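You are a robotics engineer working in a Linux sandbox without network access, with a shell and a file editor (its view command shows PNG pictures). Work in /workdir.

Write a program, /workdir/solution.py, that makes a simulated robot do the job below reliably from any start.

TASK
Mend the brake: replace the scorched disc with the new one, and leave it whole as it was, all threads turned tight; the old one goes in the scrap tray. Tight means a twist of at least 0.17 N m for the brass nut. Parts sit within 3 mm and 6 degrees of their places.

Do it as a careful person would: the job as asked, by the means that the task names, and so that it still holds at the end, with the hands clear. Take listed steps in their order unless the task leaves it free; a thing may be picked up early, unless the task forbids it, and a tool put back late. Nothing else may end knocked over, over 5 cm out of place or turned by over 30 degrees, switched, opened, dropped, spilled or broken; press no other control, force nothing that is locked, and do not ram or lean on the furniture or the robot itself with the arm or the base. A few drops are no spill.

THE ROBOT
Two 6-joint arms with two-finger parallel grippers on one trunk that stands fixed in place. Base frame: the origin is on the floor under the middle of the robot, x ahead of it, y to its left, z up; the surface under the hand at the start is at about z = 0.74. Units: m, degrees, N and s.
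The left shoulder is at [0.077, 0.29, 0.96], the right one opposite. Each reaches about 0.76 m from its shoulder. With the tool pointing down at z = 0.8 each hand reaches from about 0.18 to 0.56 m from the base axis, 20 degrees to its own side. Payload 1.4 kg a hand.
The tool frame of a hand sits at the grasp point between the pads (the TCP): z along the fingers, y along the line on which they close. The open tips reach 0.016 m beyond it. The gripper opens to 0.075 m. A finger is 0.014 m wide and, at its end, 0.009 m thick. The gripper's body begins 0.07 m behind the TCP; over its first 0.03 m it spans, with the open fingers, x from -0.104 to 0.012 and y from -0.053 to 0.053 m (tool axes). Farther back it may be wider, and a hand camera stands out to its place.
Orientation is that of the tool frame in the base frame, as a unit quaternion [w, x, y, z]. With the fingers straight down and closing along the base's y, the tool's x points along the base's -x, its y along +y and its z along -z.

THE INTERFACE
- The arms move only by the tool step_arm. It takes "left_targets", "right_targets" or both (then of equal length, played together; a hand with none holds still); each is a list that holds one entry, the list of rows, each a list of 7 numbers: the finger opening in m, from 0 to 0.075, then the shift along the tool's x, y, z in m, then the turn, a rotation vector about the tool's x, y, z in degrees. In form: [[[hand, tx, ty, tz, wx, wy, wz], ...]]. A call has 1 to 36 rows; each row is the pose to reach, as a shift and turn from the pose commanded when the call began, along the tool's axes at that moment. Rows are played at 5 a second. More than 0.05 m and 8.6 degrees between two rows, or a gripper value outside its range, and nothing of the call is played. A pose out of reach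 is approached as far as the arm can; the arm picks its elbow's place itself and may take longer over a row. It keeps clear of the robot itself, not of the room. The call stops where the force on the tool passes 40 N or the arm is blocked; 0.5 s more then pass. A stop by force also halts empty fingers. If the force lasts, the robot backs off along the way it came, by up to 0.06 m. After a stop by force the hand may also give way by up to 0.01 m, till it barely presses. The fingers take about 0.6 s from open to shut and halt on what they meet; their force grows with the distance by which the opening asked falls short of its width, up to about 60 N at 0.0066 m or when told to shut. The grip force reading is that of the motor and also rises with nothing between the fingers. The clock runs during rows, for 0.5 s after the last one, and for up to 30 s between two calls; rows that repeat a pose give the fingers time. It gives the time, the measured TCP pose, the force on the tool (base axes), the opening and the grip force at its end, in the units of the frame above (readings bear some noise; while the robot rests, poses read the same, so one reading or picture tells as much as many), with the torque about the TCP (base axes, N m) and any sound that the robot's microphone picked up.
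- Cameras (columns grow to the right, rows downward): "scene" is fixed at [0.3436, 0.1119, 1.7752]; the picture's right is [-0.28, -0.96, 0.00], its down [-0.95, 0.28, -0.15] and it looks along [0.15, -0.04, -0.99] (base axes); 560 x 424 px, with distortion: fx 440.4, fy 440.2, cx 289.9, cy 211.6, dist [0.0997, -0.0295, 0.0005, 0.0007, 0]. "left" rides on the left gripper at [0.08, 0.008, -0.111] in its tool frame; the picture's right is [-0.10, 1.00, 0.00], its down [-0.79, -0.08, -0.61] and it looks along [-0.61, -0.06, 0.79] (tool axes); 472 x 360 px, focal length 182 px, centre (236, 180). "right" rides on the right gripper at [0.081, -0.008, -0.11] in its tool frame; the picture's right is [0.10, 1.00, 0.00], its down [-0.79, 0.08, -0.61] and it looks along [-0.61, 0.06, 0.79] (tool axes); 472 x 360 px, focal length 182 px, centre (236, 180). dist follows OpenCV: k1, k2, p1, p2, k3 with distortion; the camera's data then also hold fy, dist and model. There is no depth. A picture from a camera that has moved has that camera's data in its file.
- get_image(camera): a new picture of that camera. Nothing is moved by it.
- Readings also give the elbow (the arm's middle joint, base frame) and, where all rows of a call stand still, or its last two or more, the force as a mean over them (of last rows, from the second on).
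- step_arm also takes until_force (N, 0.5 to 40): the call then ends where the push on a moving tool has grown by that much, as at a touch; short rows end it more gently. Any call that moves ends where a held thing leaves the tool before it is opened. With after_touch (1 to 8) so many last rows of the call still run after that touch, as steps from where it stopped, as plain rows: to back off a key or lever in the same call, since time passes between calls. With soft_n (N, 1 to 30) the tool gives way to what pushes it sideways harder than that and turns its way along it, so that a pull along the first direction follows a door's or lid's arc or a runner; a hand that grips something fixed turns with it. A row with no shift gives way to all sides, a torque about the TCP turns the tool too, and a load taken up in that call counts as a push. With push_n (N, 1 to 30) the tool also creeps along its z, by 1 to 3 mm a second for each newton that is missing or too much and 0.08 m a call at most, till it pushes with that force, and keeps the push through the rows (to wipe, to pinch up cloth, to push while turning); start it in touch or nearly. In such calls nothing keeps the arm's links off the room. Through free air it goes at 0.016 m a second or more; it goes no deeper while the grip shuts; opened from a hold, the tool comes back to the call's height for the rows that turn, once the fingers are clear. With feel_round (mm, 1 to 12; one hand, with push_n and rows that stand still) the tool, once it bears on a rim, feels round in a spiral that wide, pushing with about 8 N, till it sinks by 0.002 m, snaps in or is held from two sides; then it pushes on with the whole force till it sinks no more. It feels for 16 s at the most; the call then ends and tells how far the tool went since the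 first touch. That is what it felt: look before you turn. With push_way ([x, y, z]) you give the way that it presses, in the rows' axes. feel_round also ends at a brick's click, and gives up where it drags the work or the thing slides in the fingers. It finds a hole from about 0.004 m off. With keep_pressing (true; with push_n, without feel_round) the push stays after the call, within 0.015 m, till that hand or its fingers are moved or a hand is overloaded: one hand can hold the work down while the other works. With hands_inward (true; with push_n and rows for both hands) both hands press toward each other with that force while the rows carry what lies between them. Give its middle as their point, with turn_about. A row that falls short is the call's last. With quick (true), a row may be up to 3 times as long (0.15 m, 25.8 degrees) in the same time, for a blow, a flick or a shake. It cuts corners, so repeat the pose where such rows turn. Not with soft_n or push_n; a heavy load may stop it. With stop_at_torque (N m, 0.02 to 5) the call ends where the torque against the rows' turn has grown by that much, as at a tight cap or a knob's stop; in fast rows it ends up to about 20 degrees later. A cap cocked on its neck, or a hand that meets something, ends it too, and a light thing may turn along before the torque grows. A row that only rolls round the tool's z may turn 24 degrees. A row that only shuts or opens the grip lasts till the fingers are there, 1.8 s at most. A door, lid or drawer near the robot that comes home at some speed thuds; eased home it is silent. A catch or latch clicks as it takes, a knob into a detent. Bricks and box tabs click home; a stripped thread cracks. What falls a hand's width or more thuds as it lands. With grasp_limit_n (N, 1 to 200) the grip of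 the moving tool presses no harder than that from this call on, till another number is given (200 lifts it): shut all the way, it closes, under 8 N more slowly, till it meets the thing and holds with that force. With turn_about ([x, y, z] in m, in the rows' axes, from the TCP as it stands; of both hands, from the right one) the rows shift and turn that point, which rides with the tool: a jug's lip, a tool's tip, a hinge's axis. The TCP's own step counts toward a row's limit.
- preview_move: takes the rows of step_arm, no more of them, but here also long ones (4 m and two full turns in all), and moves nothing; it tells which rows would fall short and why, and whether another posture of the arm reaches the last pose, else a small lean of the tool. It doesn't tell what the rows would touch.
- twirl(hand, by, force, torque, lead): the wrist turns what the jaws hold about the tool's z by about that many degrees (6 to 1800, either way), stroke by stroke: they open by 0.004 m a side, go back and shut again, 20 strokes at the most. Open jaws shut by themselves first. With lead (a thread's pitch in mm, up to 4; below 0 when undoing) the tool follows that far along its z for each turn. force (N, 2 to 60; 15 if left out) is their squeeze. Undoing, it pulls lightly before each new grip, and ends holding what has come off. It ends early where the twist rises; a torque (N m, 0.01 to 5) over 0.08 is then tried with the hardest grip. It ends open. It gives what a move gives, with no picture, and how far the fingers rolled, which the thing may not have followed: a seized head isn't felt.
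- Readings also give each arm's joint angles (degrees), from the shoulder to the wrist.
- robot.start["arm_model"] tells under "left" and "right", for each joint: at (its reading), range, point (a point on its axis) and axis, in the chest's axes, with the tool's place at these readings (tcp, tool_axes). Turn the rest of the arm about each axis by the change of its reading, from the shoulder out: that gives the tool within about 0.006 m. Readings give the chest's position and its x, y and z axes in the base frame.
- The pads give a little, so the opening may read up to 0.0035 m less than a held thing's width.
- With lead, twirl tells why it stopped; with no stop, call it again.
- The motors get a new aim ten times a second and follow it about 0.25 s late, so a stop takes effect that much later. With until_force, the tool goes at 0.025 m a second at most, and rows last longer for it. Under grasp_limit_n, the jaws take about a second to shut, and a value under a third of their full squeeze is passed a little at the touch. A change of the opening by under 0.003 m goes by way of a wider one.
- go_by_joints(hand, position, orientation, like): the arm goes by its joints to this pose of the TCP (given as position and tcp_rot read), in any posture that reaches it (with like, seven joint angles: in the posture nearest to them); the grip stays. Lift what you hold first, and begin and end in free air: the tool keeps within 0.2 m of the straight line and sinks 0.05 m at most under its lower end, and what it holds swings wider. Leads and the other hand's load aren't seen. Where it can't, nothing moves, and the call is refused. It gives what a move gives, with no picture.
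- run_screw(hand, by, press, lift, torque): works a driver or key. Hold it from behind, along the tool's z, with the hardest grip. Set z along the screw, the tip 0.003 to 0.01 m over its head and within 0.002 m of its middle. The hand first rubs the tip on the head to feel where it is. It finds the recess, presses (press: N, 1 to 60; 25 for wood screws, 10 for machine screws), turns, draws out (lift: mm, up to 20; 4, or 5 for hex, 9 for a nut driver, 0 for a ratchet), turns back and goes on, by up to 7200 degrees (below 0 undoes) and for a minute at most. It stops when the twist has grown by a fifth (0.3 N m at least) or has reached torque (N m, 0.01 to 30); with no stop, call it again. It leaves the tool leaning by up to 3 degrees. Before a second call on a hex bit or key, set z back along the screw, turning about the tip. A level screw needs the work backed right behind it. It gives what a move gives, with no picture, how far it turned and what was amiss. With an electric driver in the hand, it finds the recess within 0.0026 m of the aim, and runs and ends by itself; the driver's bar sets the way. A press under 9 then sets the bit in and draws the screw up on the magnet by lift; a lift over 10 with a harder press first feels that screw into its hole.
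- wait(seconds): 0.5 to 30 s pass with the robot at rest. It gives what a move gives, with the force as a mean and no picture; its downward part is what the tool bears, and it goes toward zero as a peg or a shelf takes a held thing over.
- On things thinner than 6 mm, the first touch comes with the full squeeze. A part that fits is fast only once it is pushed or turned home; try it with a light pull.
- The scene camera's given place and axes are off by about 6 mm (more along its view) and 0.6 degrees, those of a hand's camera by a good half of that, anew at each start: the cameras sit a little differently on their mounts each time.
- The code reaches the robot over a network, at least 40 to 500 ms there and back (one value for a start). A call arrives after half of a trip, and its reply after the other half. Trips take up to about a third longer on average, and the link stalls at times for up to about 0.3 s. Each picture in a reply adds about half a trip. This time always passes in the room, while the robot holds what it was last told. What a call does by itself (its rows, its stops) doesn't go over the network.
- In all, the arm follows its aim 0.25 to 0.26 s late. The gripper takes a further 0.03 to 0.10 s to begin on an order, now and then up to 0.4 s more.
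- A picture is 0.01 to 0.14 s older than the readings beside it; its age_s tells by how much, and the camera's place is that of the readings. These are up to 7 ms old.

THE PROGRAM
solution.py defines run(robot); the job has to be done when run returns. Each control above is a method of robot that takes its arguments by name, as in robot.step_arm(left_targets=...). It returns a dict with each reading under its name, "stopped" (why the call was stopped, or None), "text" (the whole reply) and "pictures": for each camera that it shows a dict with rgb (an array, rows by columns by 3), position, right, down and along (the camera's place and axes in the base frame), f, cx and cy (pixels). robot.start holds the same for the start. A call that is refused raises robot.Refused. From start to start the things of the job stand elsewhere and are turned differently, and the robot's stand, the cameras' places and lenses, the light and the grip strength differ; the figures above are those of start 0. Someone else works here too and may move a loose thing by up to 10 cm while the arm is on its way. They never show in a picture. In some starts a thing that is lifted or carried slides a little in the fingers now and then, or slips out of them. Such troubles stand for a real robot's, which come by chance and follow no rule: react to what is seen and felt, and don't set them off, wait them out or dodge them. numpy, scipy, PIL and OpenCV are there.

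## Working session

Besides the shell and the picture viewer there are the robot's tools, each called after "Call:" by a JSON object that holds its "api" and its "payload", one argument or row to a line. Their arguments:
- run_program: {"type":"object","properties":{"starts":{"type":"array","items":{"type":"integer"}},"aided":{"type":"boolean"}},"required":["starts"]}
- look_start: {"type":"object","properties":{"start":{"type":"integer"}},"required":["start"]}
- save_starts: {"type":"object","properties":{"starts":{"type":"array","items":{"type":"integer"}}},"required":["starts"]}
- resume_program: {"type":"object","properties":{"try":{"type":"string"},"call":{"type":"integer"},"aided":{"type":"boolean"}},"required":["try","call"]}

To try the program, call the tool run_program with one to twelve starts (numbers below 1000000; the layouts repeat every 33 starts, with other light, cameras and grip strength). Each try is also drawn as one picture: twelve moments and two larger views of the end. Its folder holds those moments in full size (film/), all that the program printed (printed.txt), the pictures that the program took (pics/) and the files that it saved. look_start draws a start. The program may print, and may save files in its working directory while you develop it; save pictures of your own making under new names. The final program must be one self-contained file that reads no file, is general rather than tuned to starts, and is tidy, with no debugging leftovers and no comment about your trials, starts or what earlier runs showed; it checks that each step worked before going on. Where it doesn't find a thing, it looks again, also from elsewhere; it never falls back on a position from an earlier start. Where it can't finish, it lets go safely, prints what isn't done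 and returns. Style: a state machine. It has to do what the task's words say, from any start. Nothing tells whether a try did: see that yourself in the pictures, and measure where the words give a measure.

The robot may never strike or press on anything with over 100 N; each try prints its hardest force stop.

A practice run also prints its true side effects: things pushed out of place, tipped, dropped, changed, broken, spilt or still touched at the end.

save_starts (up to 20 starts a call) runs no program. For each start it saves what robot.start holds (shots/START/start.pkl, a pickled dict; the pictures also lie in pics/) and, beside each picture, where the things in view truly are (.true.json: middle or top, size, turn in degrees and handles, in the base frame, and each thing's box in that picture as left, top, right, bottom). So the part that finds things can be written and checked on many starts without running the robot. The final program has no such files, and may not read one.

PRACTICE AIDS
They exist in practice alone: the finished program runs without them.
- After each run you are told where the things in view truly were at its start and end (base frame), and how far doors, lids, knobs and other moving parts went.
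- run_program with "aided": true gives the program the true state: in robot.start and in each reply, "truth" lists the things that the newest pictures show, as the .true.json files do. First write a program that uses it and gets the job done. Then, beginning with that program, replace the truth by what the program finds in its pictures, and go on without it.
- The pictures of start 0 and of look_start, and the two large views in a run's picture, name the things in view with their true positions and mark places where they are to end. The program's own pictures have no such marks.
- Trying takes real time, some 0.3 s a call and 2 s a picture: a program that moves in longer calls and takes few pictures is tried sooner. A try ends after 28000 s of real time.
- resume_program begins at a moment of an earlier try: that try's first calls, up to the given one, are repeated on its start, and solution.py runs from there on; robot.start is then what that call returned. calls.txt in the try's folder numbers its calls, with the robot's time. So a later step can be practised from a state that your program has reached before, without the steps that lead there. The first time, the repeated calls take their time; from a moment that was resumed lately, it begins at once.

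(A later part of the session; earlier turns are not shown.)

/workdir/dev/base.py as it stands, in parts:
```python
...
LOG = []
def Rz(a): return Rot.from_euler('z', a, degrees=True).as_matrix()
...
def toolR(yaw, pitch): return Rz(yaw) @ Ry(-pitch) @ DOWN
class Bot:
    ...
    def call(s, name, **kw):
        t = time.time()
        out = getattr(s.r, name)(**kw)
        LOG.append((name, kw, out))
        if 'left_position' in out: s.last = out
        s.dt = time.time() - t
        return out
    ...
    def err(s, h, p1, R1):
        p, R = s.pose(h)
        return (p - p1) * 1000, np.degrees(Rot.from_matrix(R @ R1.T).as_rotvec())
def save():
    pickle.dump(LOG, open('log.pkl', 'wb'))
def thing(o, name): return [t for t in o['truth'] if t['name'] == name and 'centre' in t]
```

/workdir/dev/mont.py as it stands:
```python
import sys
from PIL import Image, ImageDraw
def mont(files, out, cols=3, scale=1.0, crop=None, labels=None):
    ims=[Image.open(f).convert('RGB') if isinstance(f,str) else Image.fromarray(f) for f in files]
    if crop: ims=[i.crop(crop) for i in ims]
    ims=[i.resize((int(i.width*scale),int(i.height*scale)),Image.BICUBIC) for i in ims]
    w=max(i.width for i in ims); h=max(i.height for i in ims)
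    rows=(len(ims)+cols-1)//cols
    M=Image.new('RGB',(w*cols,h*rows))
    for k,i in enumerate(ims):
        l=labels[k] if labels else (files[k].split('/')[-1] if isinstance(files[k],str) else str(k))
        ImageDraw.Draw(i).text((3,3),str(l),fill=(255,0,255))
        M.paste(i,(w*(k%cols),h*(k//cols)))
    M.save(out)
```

View /tmp/a.png

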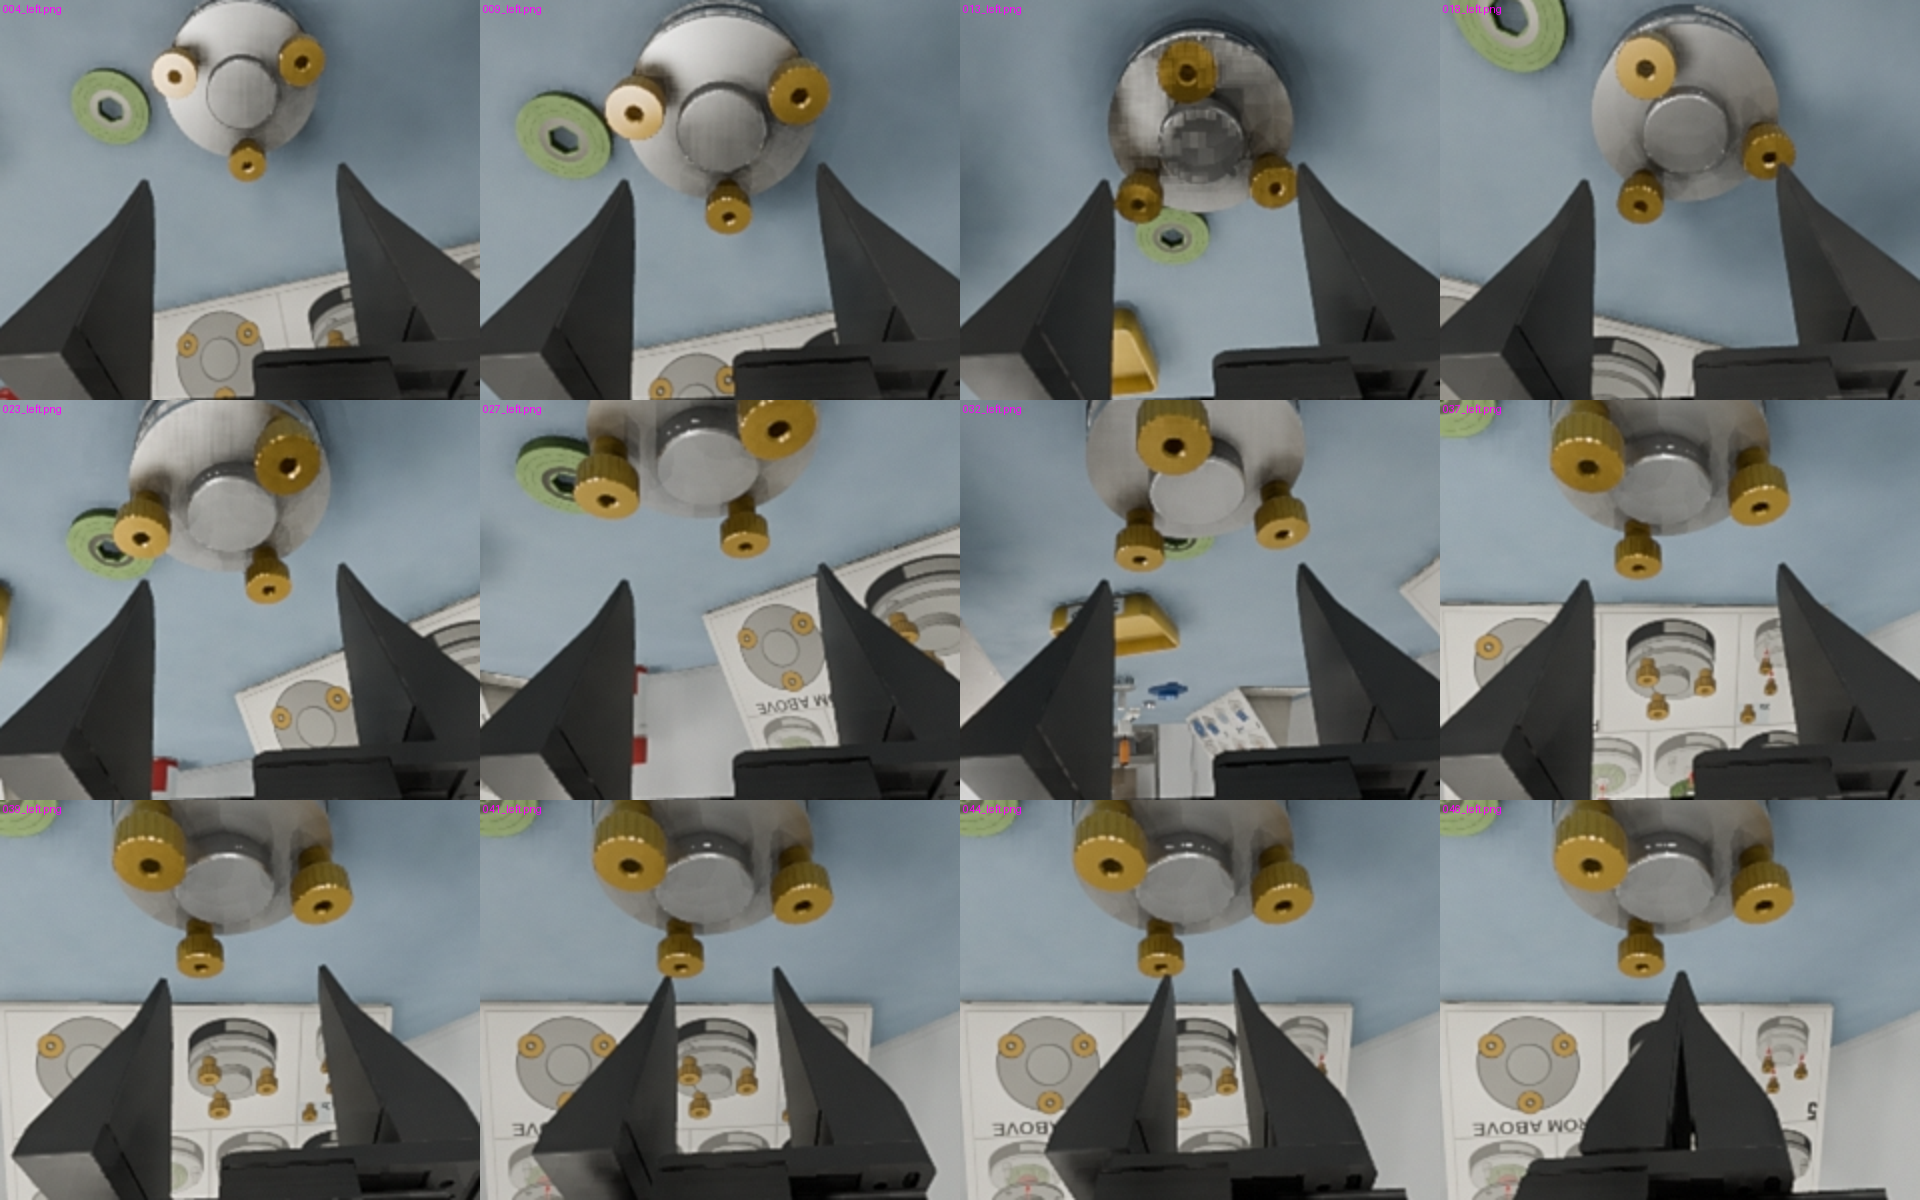

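```bash
cd /workdir; cat > dev/ov.py <<'EOF'
import pickle, sys, numpy as np, cv2
sys.path.insert(0,'/workdir/dev')
from mont import mont
from scipy.spatial.transform import Rotation as Rot
np.set_printoptions(precision=4, suppress=True, linewidth=200)
def camof(p): return np.array(p['position']), np.array([p['right'],p['down'],p['along']]).T
def proj(P,c,R,f=182.5,cx=236,cy=180):
    q=(np.atleast_2d(P)-c)@R
    return np.c_[f*q[:,0]/q[:,2]+cx, f*q[:,1]/q[:,2]+cy]
def circ(c,r,n=60):
    a=np.linspace(0,2*np.pi,n); return np.c_[c[0]+r*np.cos(a),c[1]+r*np.sin(a),np.full(n,c[2])]
def draw(img,curves,S=3,col=(255,0,255)):
    for uv in curves:
        cv2.polylines(img,[np.round(((uv+0.5)*S-0.5)*16).astype(np.int32)],False,col,1,cv2.LINE_AA,4)
EOF
python3 - <<'EOF'
import sys; sys.path.insert(0,'/workdir/dev')
from ov import *
L=pickle.load(open('/workdir/runs/003_start14/log.pkl','rb'))
ims=[]
for n,kw,o in L[1:]:
    if 'left' in o.get('pictures',{}):
        p=o['pictures']['left']; c,R=camof(p)
        im=cv2.resize(p['rgb'],None,fx=3,fy=3,interpolation=cv2.INTER_CUBIC)
        C=np.array([.405,.16,0])
        cs=[circ(C+[.039*np.cos(a),.039*np.sin(a),.811],.012) for a in np.radians([0,120,240])]+[circ(C+[0,0,.785],.047),circ(C+[0,0,.797],.02),circ([.423,.061,.749],.028)]
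        draw(im,[proj(x,c,R) for x in cs]); ims.append(im)
print(p.keys(), o['taken'], o['truth'][0])
mont(ims[:8],'/tmp/a.png',4,0.7,(350,50,1050,700))
EOF
```

```text
dict_keys(['position', 'right', 'down', 'along', 'f', 'cx', 'cy', 'age_s', 'rgb'])  {'name': 'new disc', 'centre': [0.423, 0.061, 0.744], 'size': [0.056, 0.056, 0.009], 'yaw': -16.0, 'tilt': 0, 'foot_top_z': [0.74, 0.749]}
```

View /tmp/a.png

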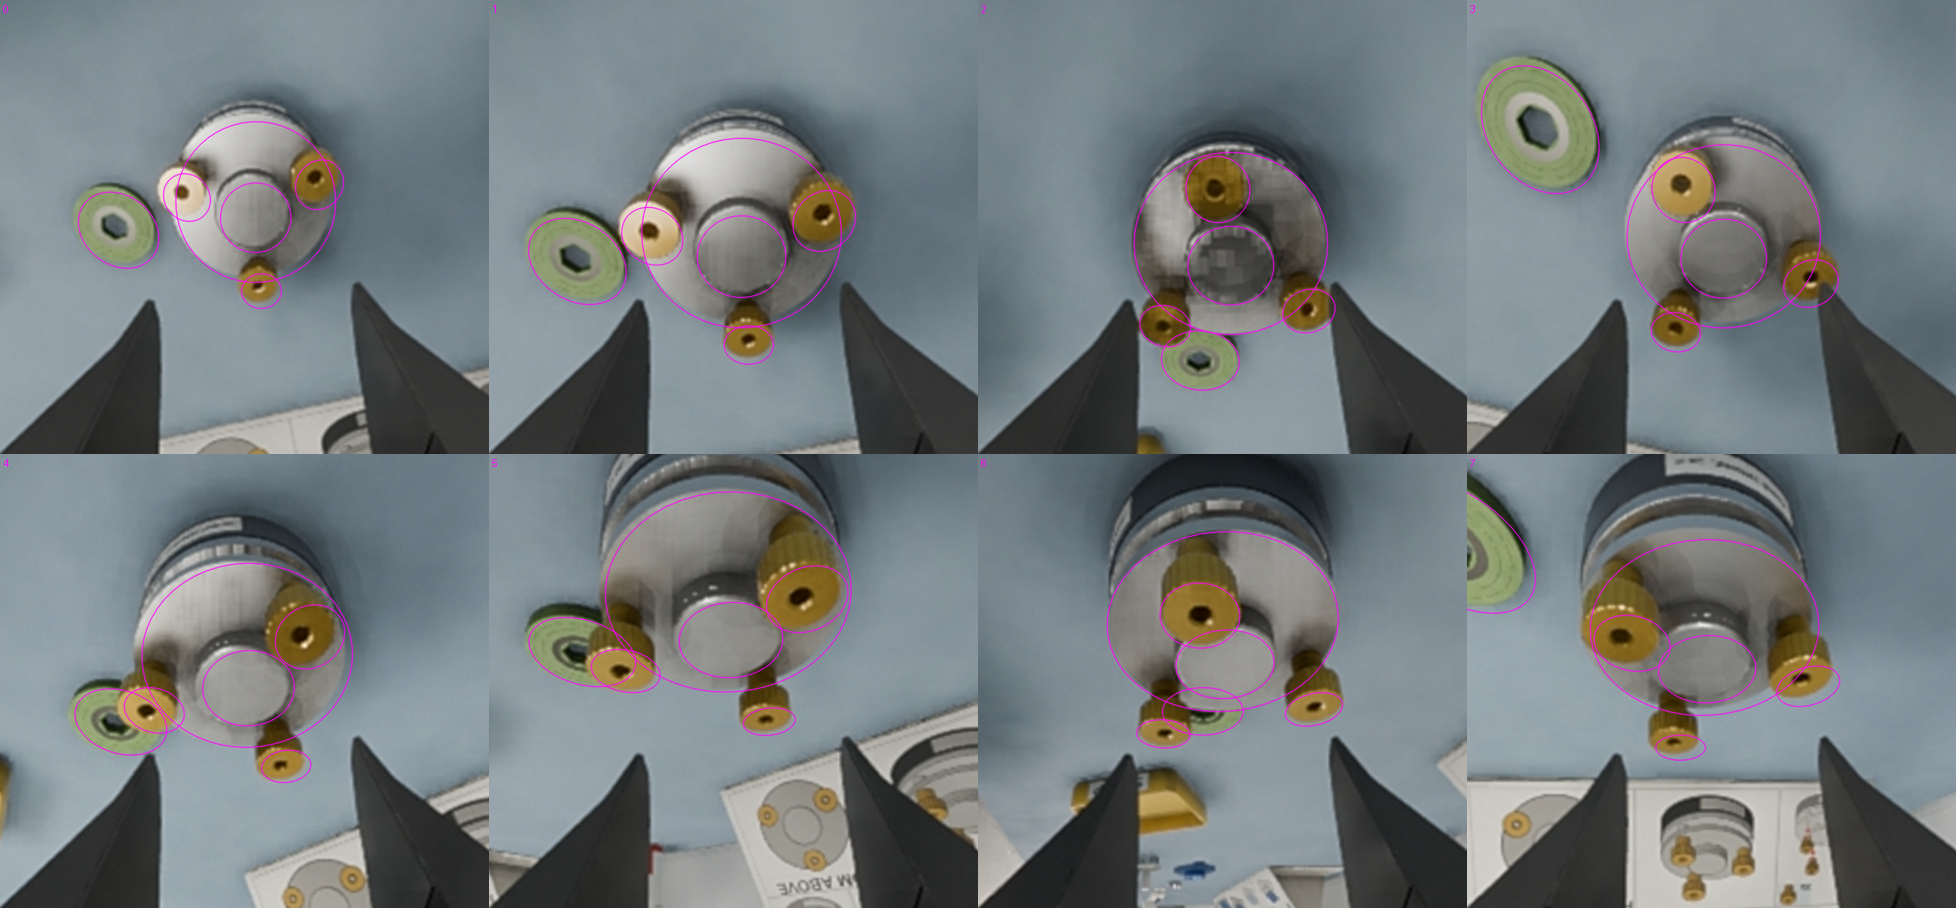

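```bash
cd /workdir; cat > dev/kin.py <<'EOF'
import numpy as np
from scipy.spatial.transform import Rotation as Rot
J6=[0,1,3,4,5,6]
def quat2R(q): return Rot.from_quat([q[1], q[2], q[3], q[0]]).as_matrix()
class Kin:
    def __init__(s,start,h):
        m=start['arm_model'][h]; c=np.array(start['chest position']); A=np.array(start['chest axes']).T
        s.q0=np.array(m['at'])[J6]; s.range=np.array(m['range'])[J6]
        s.pt=np.array(m['point'])[J6]@A.T+c; ax=np.array(m['axis'])[J6]@A.T; s.ax=ax/np.linalg.norm(ax,axis=1)[:,None]
        s.p0=A@np.array(m['tcp'])+c; s.R0=Rot.from_matrix(A@np.array(m['tool_axes']).T).as_matrix()
    def fk(s,q,jac=False):
        R=np.eye(3); t=np.zeros(3); axs=[]; pts=[]
        for a,p,d in zip(s.ax,s.pt,np.radians(q-s.q0)):
            axs.append(R@a); pts.append(R@p+t)
            r=Rot.from_rotvec(a*d).as_matrix(); t=t+R@(p-r@p); R=R@r
        P=R@s.p0+t; RR=R@s.R0
        if jac:
            axs=np.array(axs); return P,RR,np.vstack([np.cross(axs,P-np.array(pts)).T,axs.T])
        return P,RR
    def ik(s,P,R,q):
        q=np.array(q,float)
        for i in range(30):
            p,r,J=s.fk(q,True); e=np.r_[P-p,Rot.from_matrix(R@r.T).as_rotvec()]
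            if np.abs(e).max()<1e-6: break
            d=np.degrees(np.linalg.solve(J.T@J+1e-6*np.eye(6),J.T@e)); q+=d/max(1,np.abs(d).max()/15)
        return q
EOF
python3 - <<'EOF'
import sys; sys.path.insert(0,'/workdir/dev')
from ov import *; from kin import *
np.set_printoptions(precision=2)
L=pickle.load(open('/workdir/runs/003_start14/log.pkl','rb'))
s=L[0][2]; K=Kin(s,'left')
cp=np.array(s['left_position']); cR=quat2R(s['left_tcp_rot']); qp=K.q0
for n,kw,o in L[1:]:
    if n!='step_arm': continue
    r=np.array(kw['left_targets'][0][-1]); cp=cp+cR@r[1:4]; cR=cR@Rot.from_rotvec(np.radians(r[4:])).as_matrix()
    q=np.array(o['left_joint angles'])[J6]; p,R,J=K.fk(q,True)
    qc=K.ik(cp,cR,q); W=np.r_[o['left_wrist_force'],o['left_moment']]
    print('fkerr',(p-o['left_position'])*1000,'dq',q-qp,'cmd-q',qc-q,'tau',-J.T@W); qp=q
EOF
```

```text
fkerr [0.31 0.01 0.02] dq [ 12.45  30.83 -18.77 -10.98  -0.33  12.08] cmd-q [ 0.48  1.37 -2.04 -0.13  0.2   1.21] tau [-0.19 -0.95 -1.63 -1.   -0.03  0.11]
fkerr [-0.14 -0.39  0.07] dq [ 0.6  1.3 -2.5 -0.1  0.   1.3] cmd-q [ 0.36  1.49 -1.73 -0.12  0.53  1.07] tau [ 0.03 -0.97 -2.18 -1.54 -0.08  0.13]
fkerr [ 0.02 -0.28 -0.37] dq [ 0.   0.2 -0.1 -0.1  0.   0.2] cmd-q [ 0.29  1.41 -1.26  0.04  0.68  0.8 ] tau [ 0.04  0.   -0.85 -0.92  0.    0.12]
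fkerr [ 0.09  0.23 -0.2 ] dq [ 0.   3.2  6.1 -8.   0.3  0. ] cmd-q [ 0.12  1.03  0.2  -1.79  0.54  0.41] tau [-0.01  0.04 -0.11 -0.17  0.03  0.08]
fkerr [0.14 0.04 0.03] dq [ 0.   0.   1.1 -2.7  0.1  0. ] cmd-q [-0.03  0.63  0.62 -0.98  0.36  0.03] tau [-0.06  0.63  0.64  0.16  0.07 -0.02]
fkerr [-0.21  0.03  0.06] dq [-0.2  0.   0.4 -0.3 -0.1  0. ] cmd-q [ 0.06  0.17  0.67  0.12  0.29 -0.31] tau [-0.3   0.31  0.58  0.35  0.17 -0.04]
fkerr [-0.07  0.2  -0.5 ] dq [  5.9  -0.1   2.1   0.5  -0.1 -52. ] cmd-q [ 0.39 -1.4   0.65 -0.02  0.27 -2.41] tau [ 0.11  0.61  1.47  1.03 -0.08  0.03]
fkerr [-0.08  0.22  0.03] dq [ 0.5 -1.4  0.1  0.   0.  -3.3] cmd-q [ 0.15 -1.48  0.47 -0.18  0.22 -1.37] tau [ 0.15  0.21  1.15  0.95 -0.06  0.09]
fkerr [-0.14 -0.27  0.08] dq [-0.1 -0.1  0.  -0.1  0.  -0.5] cmd-q [-0.02 -1.51  0.24 -0.18  0.16  0.28] tau [-0.23 -0.07  0.82  0.79  0.09  0.13]
fkerr [ 0.2  -0.16  0.  ] dq [-9.3 -3.   4.2 -1.5  0.1 89.7] cmd-q [-0.32 -1.38  0.39 -0.5  -0.21  2.69] tau [ 0.22  0.33  1.51  1.17 -0.1  -0.13]
fkerr [-0.41 -0.03  0.21] dq [-0.3 -0.1  0.1 -0.5 -0.1  3.9] cmd-q [-0.28 -1.06  0.31 -0.31 -0.21  1.18] tau [-0.04  0.46  1.49  1.06  0.03 -0.12]
fkerr [0.04 0.12 0.28] dq [-0.1  0.   0.  -0.1  0.   0.4] cmd-q [-0.13 -0.75  0.21  0.15 -0.23 -0.65] tau [-0.    0.06  0.88  0.78 -0.05 -0.17]
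fkerr [-0.21  0.24 -0.31] dq [  5.3  -7.6  11.6 -16.7   0.8 -54.3] cmd-q [ 0.27 -1.74  1.22 -1.7  -0.69 -2.57] tau [ 0.08  0.18  1.34  1.01 -0.03 -0.06]
fkerr [-0.3  -0.08 -0.  ] dq [ 0.4 -1.   1.2 -2.1 -0.4 -3.4] cmd-q [ 0.33 -1.59  1.08 -1.53 -0.6  -1.19] tau [ 0.45  0.11  1.25  1.01 -0.26  0.06]
fkerr [-0.13 -0.64 -0.02] dq [ 0.3 -0.1  0.3 -0.7 -0.1 -0.3] cmd-q [ 0.17 -1.33  0.54 -0.57 -0.28  0.5 ] tau [ 0.    0.19  1.41  1.05 -0.02  0.04]
fkerr [ 0.07 -0.16 -0.34] dq [  0.  -10.1  16.7 -18.7   0.2   1.6] cmd-q [ 0.39 -1.43  1.19 -3.36  0.57  0.76] tau [ 0.09  0.12  0.99  0.63 -0.03  0.05]
fkerr [-0.02 -0.03  0.  ] dq [ 0.1 -0.2  0.6 -4.3  0.2  0.2] cmd-q [ 0.35 -1.27  1.23 -1.81  1.02  0.59] tau [0.07 0.19 1.19 0.76 0.01 0.01]
fkerr [-0.34 -0.11 -0.23] dq [ 0.   0.   0.1 -0.5  0.6  0.1] cmd-q [ 0.31 -1.24  1.21  0.28  0.87  0.48] tau [ 0.36  0.27  1.39  0.96 -0.14  0.06]
fkerr [-0.29 -0.39  0.01] dq [ -4.9   1.6  -3.7  11.5 -21.  -42.7] cmd-q [-0.41  1.08 -1.4   1.96 -1.44 -2.84] tau [-0.67 -0.32 -1.24 -0.8   0.28 -0.18]
fkerr [-0.15 -0.   -0.41] dq [-0.3  2.3 -2.6  2.2 -2.  -4.6] cmd-q [-0.52  1.2  -1.68  1.87 -1.44 -1.72] tau [-0.93 -0.62 -1.4  -0.8   0.32 -0.2 ]
fkerr [ 0.   -0.6  -0.24] dq [-0.2  0.3 -0.6  0.6 -0.6 -0.8] cmd-q [-0.59  1.09 -1.35  1.09 -0.96  0.25] tau [-0.82 -0.32 -1.42 -0.95  0.31 -0.13]
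fkerr [-0.01 -0.32  0.15] dq [ 9.8  0.6 -1.3  0.9 43.1 92. ] cmd-q [ 0.16  1.   -1.11  1.81  1.5   2.68] tau [ 0.24 -0.3  -1.47 -0.99 -0.1   0.22]
fkerr [ 0.05 -0.11  0.13] dq [ 0.7  0.4 -0.3  2.   2.6  4.1] cmd-q [ 0.3   0.75 -0.69  0.68  1.45  1.12] tau [ 0.58 -0.54 -1.61 -1.02 -0.23  0.24]
fkerr [ 0.07 -0.29  0.08] dq [0.1 0.  0.  0.1 0.4 0.2] cmd-q [ 0.3   0.38 -0.09 -0.83  1.08 -0.78] tau [ 0.06 -0.38 -0.4  -0.18  0.08 -0.01]
fkerr [ 0.24 -0.64  0.11] dq [ 0.1  0.   0.  -0.2  0.1 -0.1] cmd-q [ 0.2   0.38 -0.09 -0.63  0.98 -0.68] tau [ 0.11  0.15 -0.05 -0.13 -0.02 -0.  ]
fkerr [-0.22 -0.45  0.02] dq [0.  0.  0.  0.1 0.  0. ] cmd-q [ 0.2   0.38 -0.09 -0.73  0.98 -0.68] tau [ 0.34 -0.27 -0.99 -0.68 -0.08  0.08]
fkerr [-0.22 -0.25  0.02] dq [0. 0. 0. 0. 0. 0.] cmd-q [ 0.2   0.38 -0.09 -0.73  0.98 -0.68] tau [ 0.4  -0.48 -1.24 -0.74 -0.07  0.07]
fkerr [-0.13 -0.25 -0.6 ] dq [ 0.   0.1  0.  -0.1  0.   0. ] cmd-q [ 0.2   0.28 -0.09 -0.63  0.98 -0.68] tau [ 0.47 -0.25 -1.07 -0.76 -0.15  0.09]
```

```bash
cd /workdir; cat > dev/fit0.py <<'EOF'
import numpy as np, cv2
from scipy.spatial.transform import Rotation as Rot
from scipy.optimize import least_squares
F,CX,CY=182.5,236.0,180.0
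OFF=-0.5
def project(P,c,R):
    q=(P-c)@R
    return np.stack([F*q[...,0]/q[...,2]+CX+OFF,F*q[...,1]/q[...,2]+CY+OFF],-1)
def hidden(P,c,solids):
    d=c-P; out=np.zeros(len(P),bool)
    for x,y,r,z0,z1 in solids:
        r-=3e-4; z0+=2e-4; z1-=2e-4
        o=P[:,:2]-[x,y]; a=(d[:,:2]**2).sum(1)+1e-12; b=(o*d[:,:2]).sum(1); k=b*b-a*((o*o).sum(1)-r*r)
        s=np.sqrt(np.maximum(k,0)); dz=np.where(abs(d[:,2])<1e-9,1e-9,d[:,2])
        u0=(z0-P[:,2])/dz; u1=(z1-P[:,2])/dz
        lo=np.maximum(np.maximum((-b-s)/a,np.minimum(u0,u1)),0); hi=np.minimum(np.minimum((-b+s)/a,np.maximum(u0,u1)),1)
        out|=(k>0)&(hi>lo)
    return out
def rim(x,y,r,z,n):
    a=np.arange(n)*2*np.pi/n
    return np.c_[x+r*np.cos(a),y+r*np.sin(a),np.full(n,z)],np.c_[-np.sin(a),np.cos(a),np.zeros(n)]
def sides(x,y,r,z0,z1,c,n):
    v=c[:2]-[x,y]; a0=np.arctan2(v[1],v[0]); da=np.arccos(min(r/np.hypot(*v),1))
    z=z0+(np.arange(n)+.5)/n*(z1-z0)
    P=np.vstack([np.c_[np.full(n,x+r*np.cos(a)),np.full(n,y+r*np.sin(a)),z] for a in (a0-da,a0+da)])
    return P,np.tile([0,0,1.],(2*n,1))
def prep(rgb):
    lab=cv2.cvtColor(rgb.astype(np.float32)/255,cv2.COLOR_RGB2Lab); lab[...,1:]*=1.5
    return cv2.GaussianBlur(lab,(0,0),0.6)
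def edges(img,uv,n,L,sig):
    s=np.arange(-L-.5,L+.51,.25); t=np.c_[-n[:,1],n[:,0]]; prof=0
    for k in (-.8,0,.8):
        g=(uv[:,None]+s[None,:,None]*n[:,None]+k*t[:,None]).astype(np.float32)
        prof=prof+cv2.remap(img,g[...,0],g[...,1],cv2.INTER_CUBIC,borderMode=cv2.BORDER_REPLICATE)/3
    g=np.linalg.norm(prof[:,4:]-prof[:,:-4],axis=2); s=s[2:-2]
    pk=np.zeros_like(g,bool); pk[:,1:-1]=(g[:,1:-1]>=g[:,2:])&(g[:,1:-1]>g[:,:-2])
    sc=np.where(pk,g/(g+4)*np.exp(-.5*(s/sig)**2),0); i=np.clip(sc.argmax(1),1,len(s)-2); j=np.arange(len(uv))
    a,b,c=g[j,i-1],g[j,i],g[j,i+1]
    d=s[i]+.25*np.clip(.5*(a-c)/np.minimum(a-2*b+c,-1e-6),-1,1)
    return d,np.where(sc[j,i]>0,b*b/(b*b+16),0)
def normals(P,T,c,R):
    uv=project(P,c,R); t=project(P+1e-4*T,c,R)-uv; t/=np.linalg.norm(t,axis=1)[:,None]+1e-12
    return uv,np.c_[t[:,1],-t[:,0]]
def moved(c,R,x,pivot):
    r=Rot.from_rotvec(x[3:]).as_matrix(); return pivot+r@(c-pivot)+x[:3],r@R
def finger_mask(rgb):
    g=cv2.GaussianBlur(rgb,(0,0),1).astype(int); dark=(g.max(2)<85)&(g.max(2)-g.min(2)<16); dark[:145]=0
    n,l=cv2.connectedComponents(dark.astype(np.uint8)); keep=np.isin(l,np.unique(l[255:275][dark[255:275]]))&dark
    return cv2.dilate(keep.astype(np.uint8),np.ones((7,7),np.uint8))>0
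def measure(img,mask,model,c,R,L,sig):
    P,T,solids=model(c); uv,n=normals(P,T,c,R)
    ok=~hidden(P,c,solids)&(uv[:,0]>3)&(uv[:,0]<468)&(uv[:,1]>3)&(uv[:,1]<356)&((P-c)@R[:,2]>.02)
    ok[ok]=~mask[uv[ok,1].round().astype(int),uv[ok,0].round().astype(int)]
    idx=np.flatnonzero(ok); d,w=edges(img,uv[idx],n[idx],L,sig)
    return idx,uv[idx]+d[:,None]*n[idx],n[idx],w,P[idx],d
def fit(rgb,model,c,R,pivot,Ls=(7,6,5,4,3,3,2,2,1.5,1.5)):
    img=prep(rgb); mask=finger_mask(rgb); c0,R0=c,R; x=np.zeros(6)
    for L in Ls:
        idx,e,n,w,P,d=measure(img,mask,model,c,R,L,L*.8)
        def res(x): return np.r_[((project(P,*moved(c0,R0,x,pivot))-e)*n).sum(1)*np.sqrt(w),x[:3]/.02*L*.3,x[3:]/.1*L*.3]
        x=least_squares(res,x,loss='cauchy',f_scale=L*.2,x_scale=[.001]*3+[.02]*3,max_nfev=10).x
        c,R=moved(c0,R0,x,pivot)
    return c,R,x,np.mean(w*np.exp(-.5*(d/.5)**2))
EOF
cat > dev/t1.py <<'EOF'
import sys; sys.path.insert(0,'/workdir/dev')
from ov import camof,mont,pickle,draw
from fit0 import *; from kin import *
np.set_printoptions(precision=2,suppress=True,linewidth=200)
L=pickle.load(open('/workdir/runs/003_start14/log.pkl','rb'))
C=np.array([.405,.16,0])
def model(c):
    S=[(C[0],C[1],.048,.74,.764),(C[0],C[1],.047,.764,.77),(C[0],C[1],.047,.779,.785),(C[0],C[1],.02,.785,.797),(.423,.061,.028,.74,.749)]
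    E=[rim(C[0],C[1],.048,.74,80),rim(C[0],C[1],.047,.785,100),rim(C[0],C[1],.047,.779,80),rim(C[0],C[1],.02,.797,40),rim(.423,.061,.028,.749,60),sides(*S[0],c,8)]
    for a in np.radians([0,120,240]):
        x,y=C[0]+.039*np.cos(a),C[1]+.039*np.sin(a); S+=[(x,y,.012,.799,.811),(x,y,.007,.785,.799)]
        E+=[rim(x,y,.012,.811,36),rim(x,y,.0033,.811,16),sides(x,y,.012,.799,.811,c,6)]
    return np.vstack([e[0] for e in E]),np.vstack([e[1] for e in E]),S
ims=[]
for n,kw,o in L[1:]:
    if 'left_position' in o: last=o
    if 'left' in o.get('pictures',{}):
        p=o['pictures']['left']; c,R=camof(p)
        c,R,x,q=fit(p['rgb'],model,c,R,np.array(last['left_position']))
        print(x[:3]*1000,np.degrees(x[3:]),'%.2f'%q,last['left_joint angles'])
        im=cv2.resize(p['rgb'],None,fx=4,fy=4,interpolation=cv2.INTER_CUBIC)
        P,T,S=model(c); uv=project(P[~hidden(P,c,S)],c,R)
        for u in uv: cv2.circle(im,tuple(np.round(((u+.5)*4-.5)*16).astype(int)),16,(255,0,255),-1,cv2.LINE_AA,4)
        ims.append(im)
mont(ims[:8],'/tmp/a.png',4,0.75,(600,100,1250,750))
EOF
python3 dev/t1.py
```

```text
[1.43 1.28 0.6 ] [ 0.16 -0.98 -0.5 ] 0.64 [19.9, 33.3, 0.0, 79.3, 66.9, 89.8, 20.1]
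[2.1  0.07 0.71] [ 0.11 -0.78 -0.48] 0.61 [19.7, 36.5, 0.0, 86.9, 55.9, 90.1, 20.1]
[0.64 0.08 0.43] [ 0.1   0.11 -0.24] 0.56 [26.0, 34.9, 0.0, 89.1, 56.3, 90.0, -35.7]
[1.79 1.22 0.11] [ 0.46 -0.38 -0.27] 0.60 [16.3, 31.8, 0.0, 93.4, 54.2, 90.0, 58.3]
[1.35 2.14 0.71] [ 0.44 -0.19 -0.13] 0.58 [22.3, 23.1, 0.0, 106.5, 34.7, 90.3, 0.3]
[0.3  1.26 1.39] [ 0.32 -0.26 -0.23] 0.59 [22.4, 12.8, 0.0, 123.9, 11.2, 91.3, 2.2]
[-1.35 -0.04  1.33] [ 0.31 -0.47 -0.37] 0.55 [17.0, 17.0, 0.0, 117.0, 25.5, 67.7, -45.9]
[0.97 3.08 1.8 ] [ 0.71 -0.33  0.15] 0.60 [27.6, 18.0, 0.0, 115.4, 28.5, 113.8, 50.4]
[1.12 2.81 1.91] [ 0.72 -0.39  0.05] 0.58 [27.7, 18.0, 0.0, 115.4, 28.3, 113.9, 50.3]
[1.15 2.8  1.82] [ 0.66 -0.37  0.06] 0.57 [27.7, 18.0, 0.0, 115.4, 28.4, 113.9, 50.3]
[1.16 2.82 1.87] [ 0.67 -0.43  0.03] 0.57 [27.7, 18.0, 0.0, 115.4, 28.4, 113.9, 50.3]
[1.12 2.65 1.85] [ 0.72 -0.5  -0.01] 0.59 [27.7, 18.1, 0.0, 115.4, 28.3, 113.9, 50.3]
```

View /tmp/a.png

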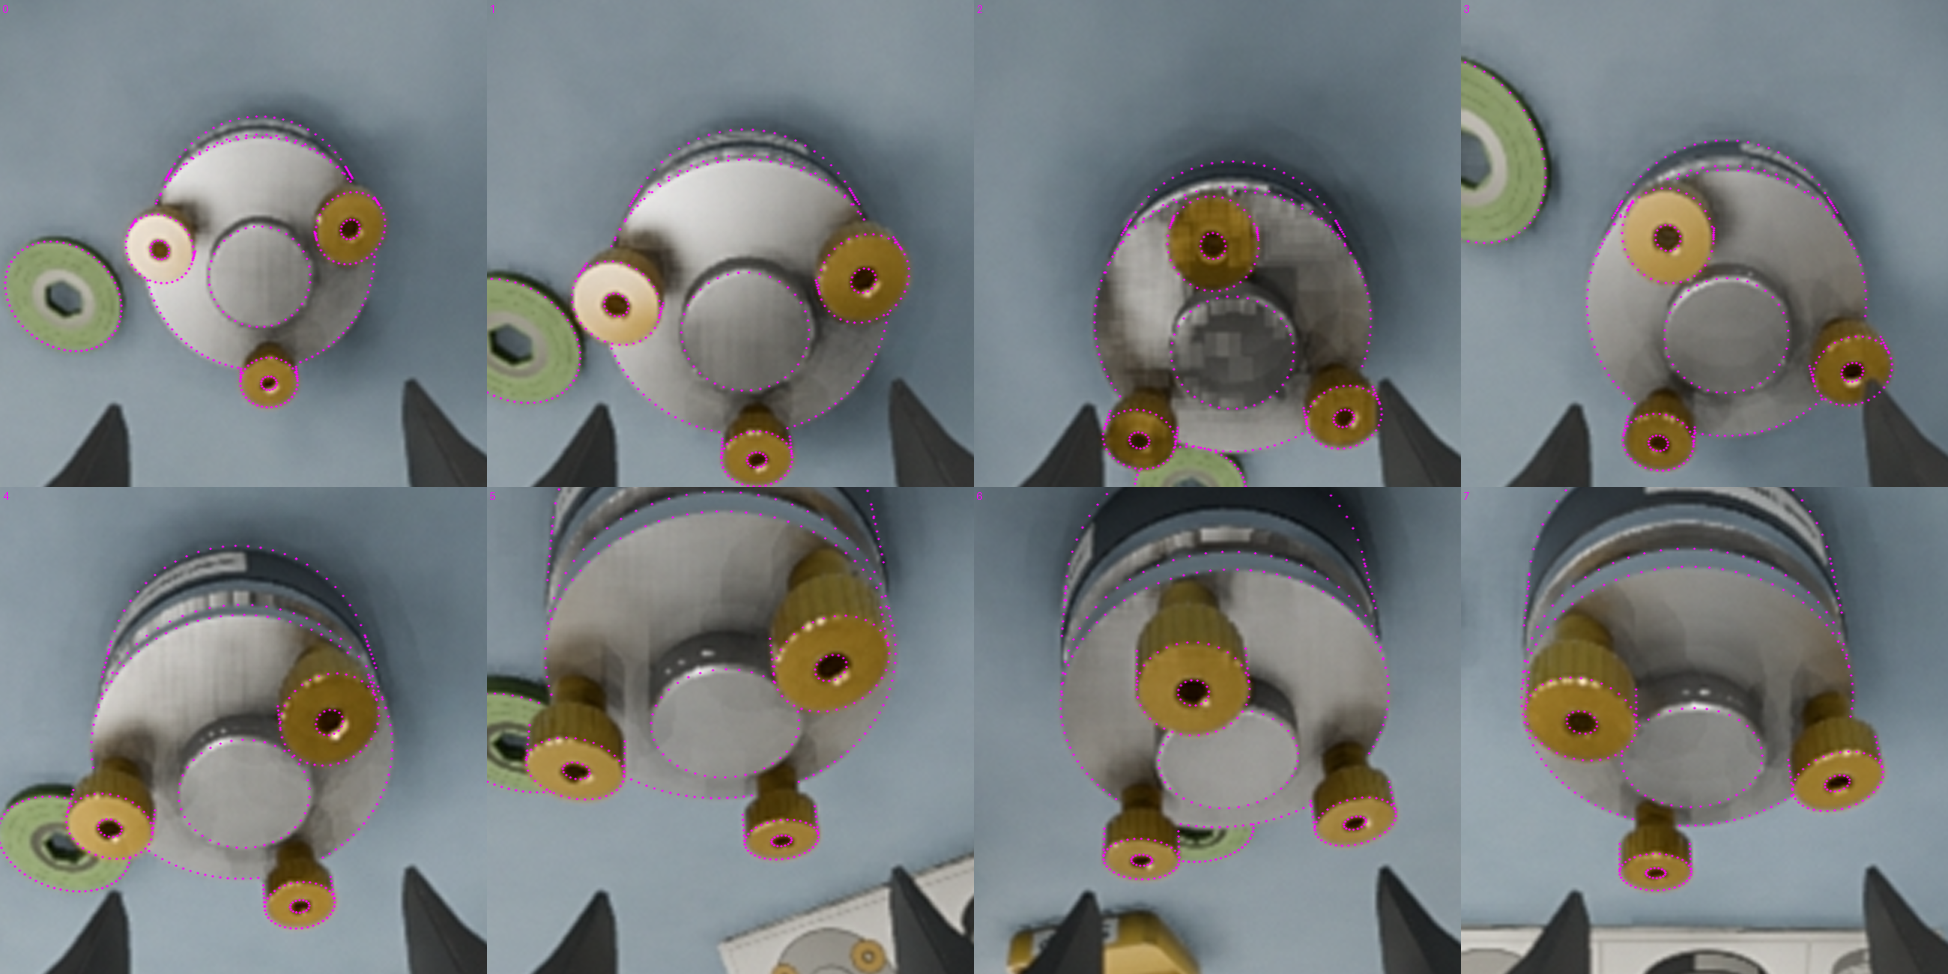

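```bash
cd /workdir; cat > dev/t2.py <<'EOF'
import sys,json; sys.path.insert(0,'/workdir/dev')
from ov import camof,mont,pickle,draw
from fit0 import *; from kin import *
np.set_printoptions(precision=1,suppress=True,linewidth=200)
for s in range(0,33):
  st=pickle.load(open(f'shots/{s}/start.pkl','rb'))
  for h in ('left','right'):
    T=json.load(open(f'shots/{s}/pics/000_{h}.true.json'))['things']
    p=st['pictures'][h]; c,R=camof(p)
    pts=[];uv=[]
    for t in T:
        if t['name'] in('brass nut','new disc','output flange','steel cycloid disc','scrap tray') and 'box' in t:
            b=t['box']
            if min(b[:2])>0 and b[2]<472 and b[3]<360: pts.append(t['centre']); uv.append([(b[0]+b[2])/2-.5,(b[1]+b[3])/2-.5])
    if len(pts)<3: continue
    pts=np.array(pts);uv=np.array(uv); piv=np.array(st[h+'_position'])
    r=least_squares(lambda x:np.r_[(project(pts,*moved(c,R,x,piv))-uv).ravel(),x[:3]/.005,x[3:]/.05],np.zeros(6),loss='soft_l1')
    print(s,h,len(pts),r.x[:3]*1000,np.degrees(r.x[3:]),'raw px',(project(pts,c,R)-uv).mean(0),'res %.1f'%np.abs(r.fun[:-6]).max())
EOF
python3 dev/t2.py
```

```text
0 left 6 [ 1.9 15.4 -9.5] [-2.6  0.2  1.1] raw px [5.7 0.6] res 6.2
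0 right 5 [-1.4 -3.9 -5. ] [-3.8  0.8 -0.4] raw px [-12.7  -3.6] res 2.3
1 left 5 [ 2.4 -8.5 -2.8] [ 0.9 -3.1  3. ] raw px [4.2 8.1] res 1.1
1 right 4 [ 0.1  5.7 -0.1] [-0.1 -0.4 -2.8] raw px [-2.8 -0.3] res 1.7
2 left 3 [-0.  -0.6 -1.8] [1.4 1.4 0.7] raw px [ 3.8 -4.4] res 0.8
2 right 4 [ 1.3  0.5 -2.2] [ 1.1 -0.5 -1. ] raw px [0.2 1.4] res 1.2
3 left 4 [ 3.  -2.9 -3.3] [ 0.6 -1.8  1.5] raw px [3.2 4.7] res 1.4
3 right 4 [ 4.7  1.6 -1.3] [-2.  -1.3  2.8] raw px [1.5 1.9] res 1.6
4 left 5 [-1.3 -3.8 -7.3] [ 4.   2.1 -3.3] raw px [  0.1 -10.2] res 2.0
4 right 4 [-2.6 -3.3  1.9] [-3.9 -1.3  1.8] raw px [-4.1 -0.8] res 3.4
5 left 5 [-1.1 -5.1 -1.2] [0.2 0.7 0.2] raw px [-2.4 -1.8] res 1.0
5 right 6 [-7.6  2.5 -0.3] [ 2.6 -3.7  2. ] raw px [11.6  6.1] res 2.0
6 left 4 [ 1.7 -2.4 -3.4] [-2.1 -0.5  3.8] raw px [2.  2.7] res 0.8
6 right 6 [ 0.   2.3 -3.2] [-1.  -0.  -0.9] raw px [-3.3 -1.4] res 1.9
7 left 5 [ 2.1 -8.2  0.7] [-1.9 -3.5  6.6] raw px [ 4.3 17.4] res 3.9
8 left 5 [  0.5 -20.8  -2.4] [-4.6 -1.2  2.7] raw px [-12.1   7.2] res 1.4
8 right 3 [-6.3  1.3  1.7] [-3.6  0.6 -2.1] raw px [-11.3  -3.9] res 9.6
9 left 4 [-0.2 -1.3 -4.1] [0.3 3.2 1.3] raw px [ 1.5 -6.7] res 0.4
9 right 3 [ 0.2  1.1 -0.3] [ 0.2 -0.   1.8] raw px [4.4 1.2] res 0.7
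10 left 5 [ 0.6 -0.  -3.9] [0.9 0.2 1.2] raw px [ 4.  -0.9] res 0.6
10 right 5 [-4.8  1.4 -3. ] [-1.2  0.7 -0.5] raw px [-3.3 -4.4] res 1.0
11 left 6 [-1.1 13.9 -5.9] [1.  1.5 1.2] raw px [12.2 -5.4] res 10.3
11 right 5 [-1.4  6.1 -6.8] [ 0.1 -4.8  2. ] raw px [6.9 9.4] res 1.9
12 left 5 [ 1.5 -4.5 -1.1] [-1.5 -1.3  4.3] raw px [0.7 8.2] res 1.3
12 right 5 [-0.7  1.3  0.2] [ 0.9 -2.5  2.3] raw px [6.5 5.3] res 2.4
13 left 5 [ 2.4 -5.1 -3.7] [ 0.9 -0.7 -0.9] raw px [-1.7  0.4] res 1.1
14 left 5 [-0.8 -1.1 -1.9] [-0.3 -0.6  1. ] raw px [0.1 1.8] res 3.9
14 right 6 [-4.5  9.2 -3.5] [-1.5 -1.2  1. ] raw px [2.4 0.4] res 2.9
15 left 4 [-3.6 -1.2 -1.4] [-0.6  3.4 -0.5] raw px [-5.9 -9. ] res 1.1
15 right 5 [-0.6 14.6 -0.4] [-0.   0.6 -0.4] raw px [ 7.3 -0.7] res 2.6
16 left 5 [ 0.9 -3.8 -4.4] [ 0.2 -0.7  1.2] raw px [0.2 1.1] res 8.9
17 left 5 [-0.4  0.9 -1. ] [-1.5 -0.8  5.4] raw px [7.8 7.7] res 1.8
17 right 5 [-1.9  0.3 -4.9] [-1.2  0.1  1.5] raw px [ 1.1 -1. ] res 1.7
18 left 5 [-0.8  2.2 -2.1] [2.8 3.1 3.3] raw px [10.8 -8.4] res 5.5
19 left 4 [-1.4 -7.3 -0.7] [-4.6  1.3  2.8] raw px [-9.8 12.2] res 0.6
20 left 4 [ 1.4 -6.7 -0.4] [-0.4 -2.7  4.7] raw px [ 6.3 12.1] res 1.1
20 right 3 [-1.8 -0.   1.2] [-0.6  0.8  0.5] raw px [-0.  -2.4] res 0.6
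21 left 4 [-0.4 -4.3 -0.9] [-0.8 -1.7  0.1] raw px [-3.5  4.2] res 1.2
21 right 7 [-1.1 -4.6 -4.5] [-4.   0.9 -3.5] raw px [-18.4  -5.5] res 1.9
22 left 6 [ -0.4  14.3 -11.5] [-4.4 -1.3 -1.5] raw px [-5.5  1.9] res 7.4
22 right 6 [ -0.8 -12.5  -9. ] [-6.2  1.   2.3] raw px [-19.5  -5.1] res 1.3
23 left 5 [  8.7  -2.8 -11.9] [1.8 0.1 1.9] raw px [ 7.3 -1.6] res 3.7
23 right 3 [-1.5 -0.6  0.4] [-0.9  0.6  2.3] raw px [-0.7  0.7] res 9.3
24 left 4 [-1.8 -0.6 -5.1] [-2.1  1.7 -0.5] raw px [-3.3 -4.1] res 14.3
24 right 4 [-1.5  3.9 -0.3] [ 2.8 -1.5  4.2] raw px [14.4  4.1] res 0.7
25 left 4 [ 1.4 -4.2 -2.9] [-0.1 -3.2  3.8] raw px [ 6.2 10.1] res 1.0
25 right 4 [ 2.9  4.5 -3.4] [ 0.5 -1.5  0.4] raw px [4.  3.7] res 1.1
26 left 4 [-0.9 -0.5 -7.3] [1.9 0.5 0.3] raw px [ 4.4 -4.9] res 4.7
26 right 3 [ 1.6  2.1 -2.3] [0.3 0.1 3. ] raw px [ 6.8 -1.9] res 1.3
27 left 3 [-0.5  4.4  1.4] [1.9 1.8 2.3] raw px [ 7.4 -3.1] res 0.5
27 right 5 [-1.5  4.  -1.9] [ 0.8 -2.3  1.5] raw px [6.6 5.2] res 1.6
28 left 7 [-4.2 -0.3 -3.3] [-1.1  1.4  1.5] raw px [ 0.2 -1.3] res 11.2
28 right 6 [-7.   3.3 -0.6] [ 0.1 -2.3  0.5] raw px [2.4 2.8] res 1.3
29 left 4 [  4.1 -26.7  -6.1] [2.  1.6 3.6] raw px [ 0.5 -4.1] res 7.2
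29 right 4 [ 0.5  0.8 -2.4] [-3.3  0.5  0.8] raw px [-4.6 -2.7] res 1.9
30 left 4 [ 0.6 -4.7  0.7] [-1.  -0.9  1.2] raw px [-1.7  4.5] res 0.8
31 left 5 [ 2.1  0.2 -0.1] [1.3 0.2 0.1] raw px [ 3.  -0.5] res 1.2
32 left 4 [ 1.9 -3.2 -5.4] [0.1 1.  3.1] raw px [ 4.1 -1.5] res 0.6
32 right 5 [ 0.9  1.3 -4.1] [-2.8  0.5 -1.9] raw px [-10.4  -3. ] res 1.4
```

```bash
cd /workdir; cat > dev/base2.py <<'EOF'
BAND = np.array([0.4, 1.25, 1.4, 1.7, 1.4, 1.2])
class Arm:
    def __init__(s, b, h):
        s.b = b; s.h = h; s.K = Kin(b.r.start, h); s.lag = np.zeros(6); s.band = BAND.copy(); s.opening = 0.075
        s.track = np.zeros(6)
    def q(s):
        o = s.b.last; q = np.array(o[s.h + '_joint angles'])[J6]
        return q
    def rows(s, qs, ops):
        p0, R0 = s.K.fk(s.q() + s.lag); out = []
        for q, op in zip(qs, ops):
            p, R = s.K.fk(q)
            out.append([float(v) for v in (op, *(R0.T @ (p - p0)), *np.degrees(Rot.from_matrix(R0.T @ R).as_rotvec()))])
        return out
    def play(s, qs, ops, **kw):
        q0 = s.q(); rows = s.rows(qs, ops)
        o = s.b.call('step_arm', **{s.h + '_targets': [rows]}, **kw)
        s.track = s.track + qs[-1] - (q0 + s.lag) - (s.q() - q0)
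        s.lag = np.clip(qs[-1] - s.q(), -1.6 * s.band, 1.6 * s.band); s.opening = ops[-1]
        return o
    def to(s, P, R, opening=None, hold=2, v=0.03, w=7, **kw):
        q = s.q(); p0, R0 = s.K.fk(q); rv = Rot.from_matrix(R @ R0.T).as_rotvec()
        n = int(max(1, np.ceil(np.linalg.norm(P - p0) / v), np.ceil(np.degrees(np.linalg.norm(rv)) / w)))
        lag = s.lag.copy(); qs = []
        for k in range(1, n + 1):
            q1 = s.K.ik(p0 + (P - p0) * k / n, Rot.from_rotvec(rv * k / n).as_matrix() @ R0, q)
            d = q1 - q; lag = np.where(abs(d) > 0.12, np.sign(d) * s.band, lag * (0.7 if n == 1 else 1)); q = q1
            qs.append(q + lag)
        s.goal = q
        while True:
            full = [s.q() + s.lag] + qs; ps = [s.K.fk(x) for x in full]
            bad = [i for i in range(len(qs)) if np.linalg.norm(ps[i][0] - ps[i + 1][0]) > .046 or np.degrees(Rot.from_matrix(ps[i][1].T @ ps[i + 1][1]).magnitude()) > 8.2]
            if not bad: break
            qs.insert(bad[0], (full[bad[0]] + full[bad[0] + 1]) / 2)
        qs += [qs[-1]] * hold
        return s.play(qs, [s.opening if opening is None else opening] * len(qs), **kw)
EOF
cat > dev/e2.py <<'EOF'
def run(robot):
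    try: main(robot)
    finally: save()
def main(robot):
    b = Bot(robot); A = Arm(b, 'left')
    c = np.array(thing(robot.start, 'brake body')[0]['centre'])
    az = np.degrees(np.arctan2(c[1] - .3, c[0] - .06)); u = Rz(az)[:, 0]; v = Rz(az)[:, 1]
    for (du, dv, z, yaw, pitch) in [(-.03, 0, 0.90, 0, 5), (-.02, 0, 0.855, 0, 5), (0, 0, 0.85, -50, 12), (0, 0, 0.85, 50, 12), (0.03, 0.0, 0.85, 0, 25), (0.03, .03, 0.85, -45, 25), (0.03, -.03, 0.85, 45, 25), (-.1, 0, .86, 0, 0), (-.1, 0, .86, 0, 25), (-.03, -.1, .86, 30, 10), (-.03, .1, .86, -30, 10), (-.03, 0, .87, 90, 0), (-.03, 0, .87, 0, 0), (-.03, 0, .87, -90, 0), (-.02, 0, 0.855, 0, 5)]:
        P = np.array([c[0], c[1], z]) + du * u + dv * v; R = toolR(az + yaw, pitch)
        for i in range(3):
            q0 = A.q(); o = A.to(P, R)
            print(len(LOG) - 1, 'err', *np.round(b.err('left', P, R), 1), 'dq', np.round(A.q() - q0, 1), 'qerr', np.round(A.q() - A.goal, 1), 'track', np.round(A.track, 1), o['stopped'])
        o = b.call('get_image', camera='left')
EOF
cat dev/base.py dev/kin.py dev/base2.py dev/e2.py > solution.py
```

```text
(no output)
```

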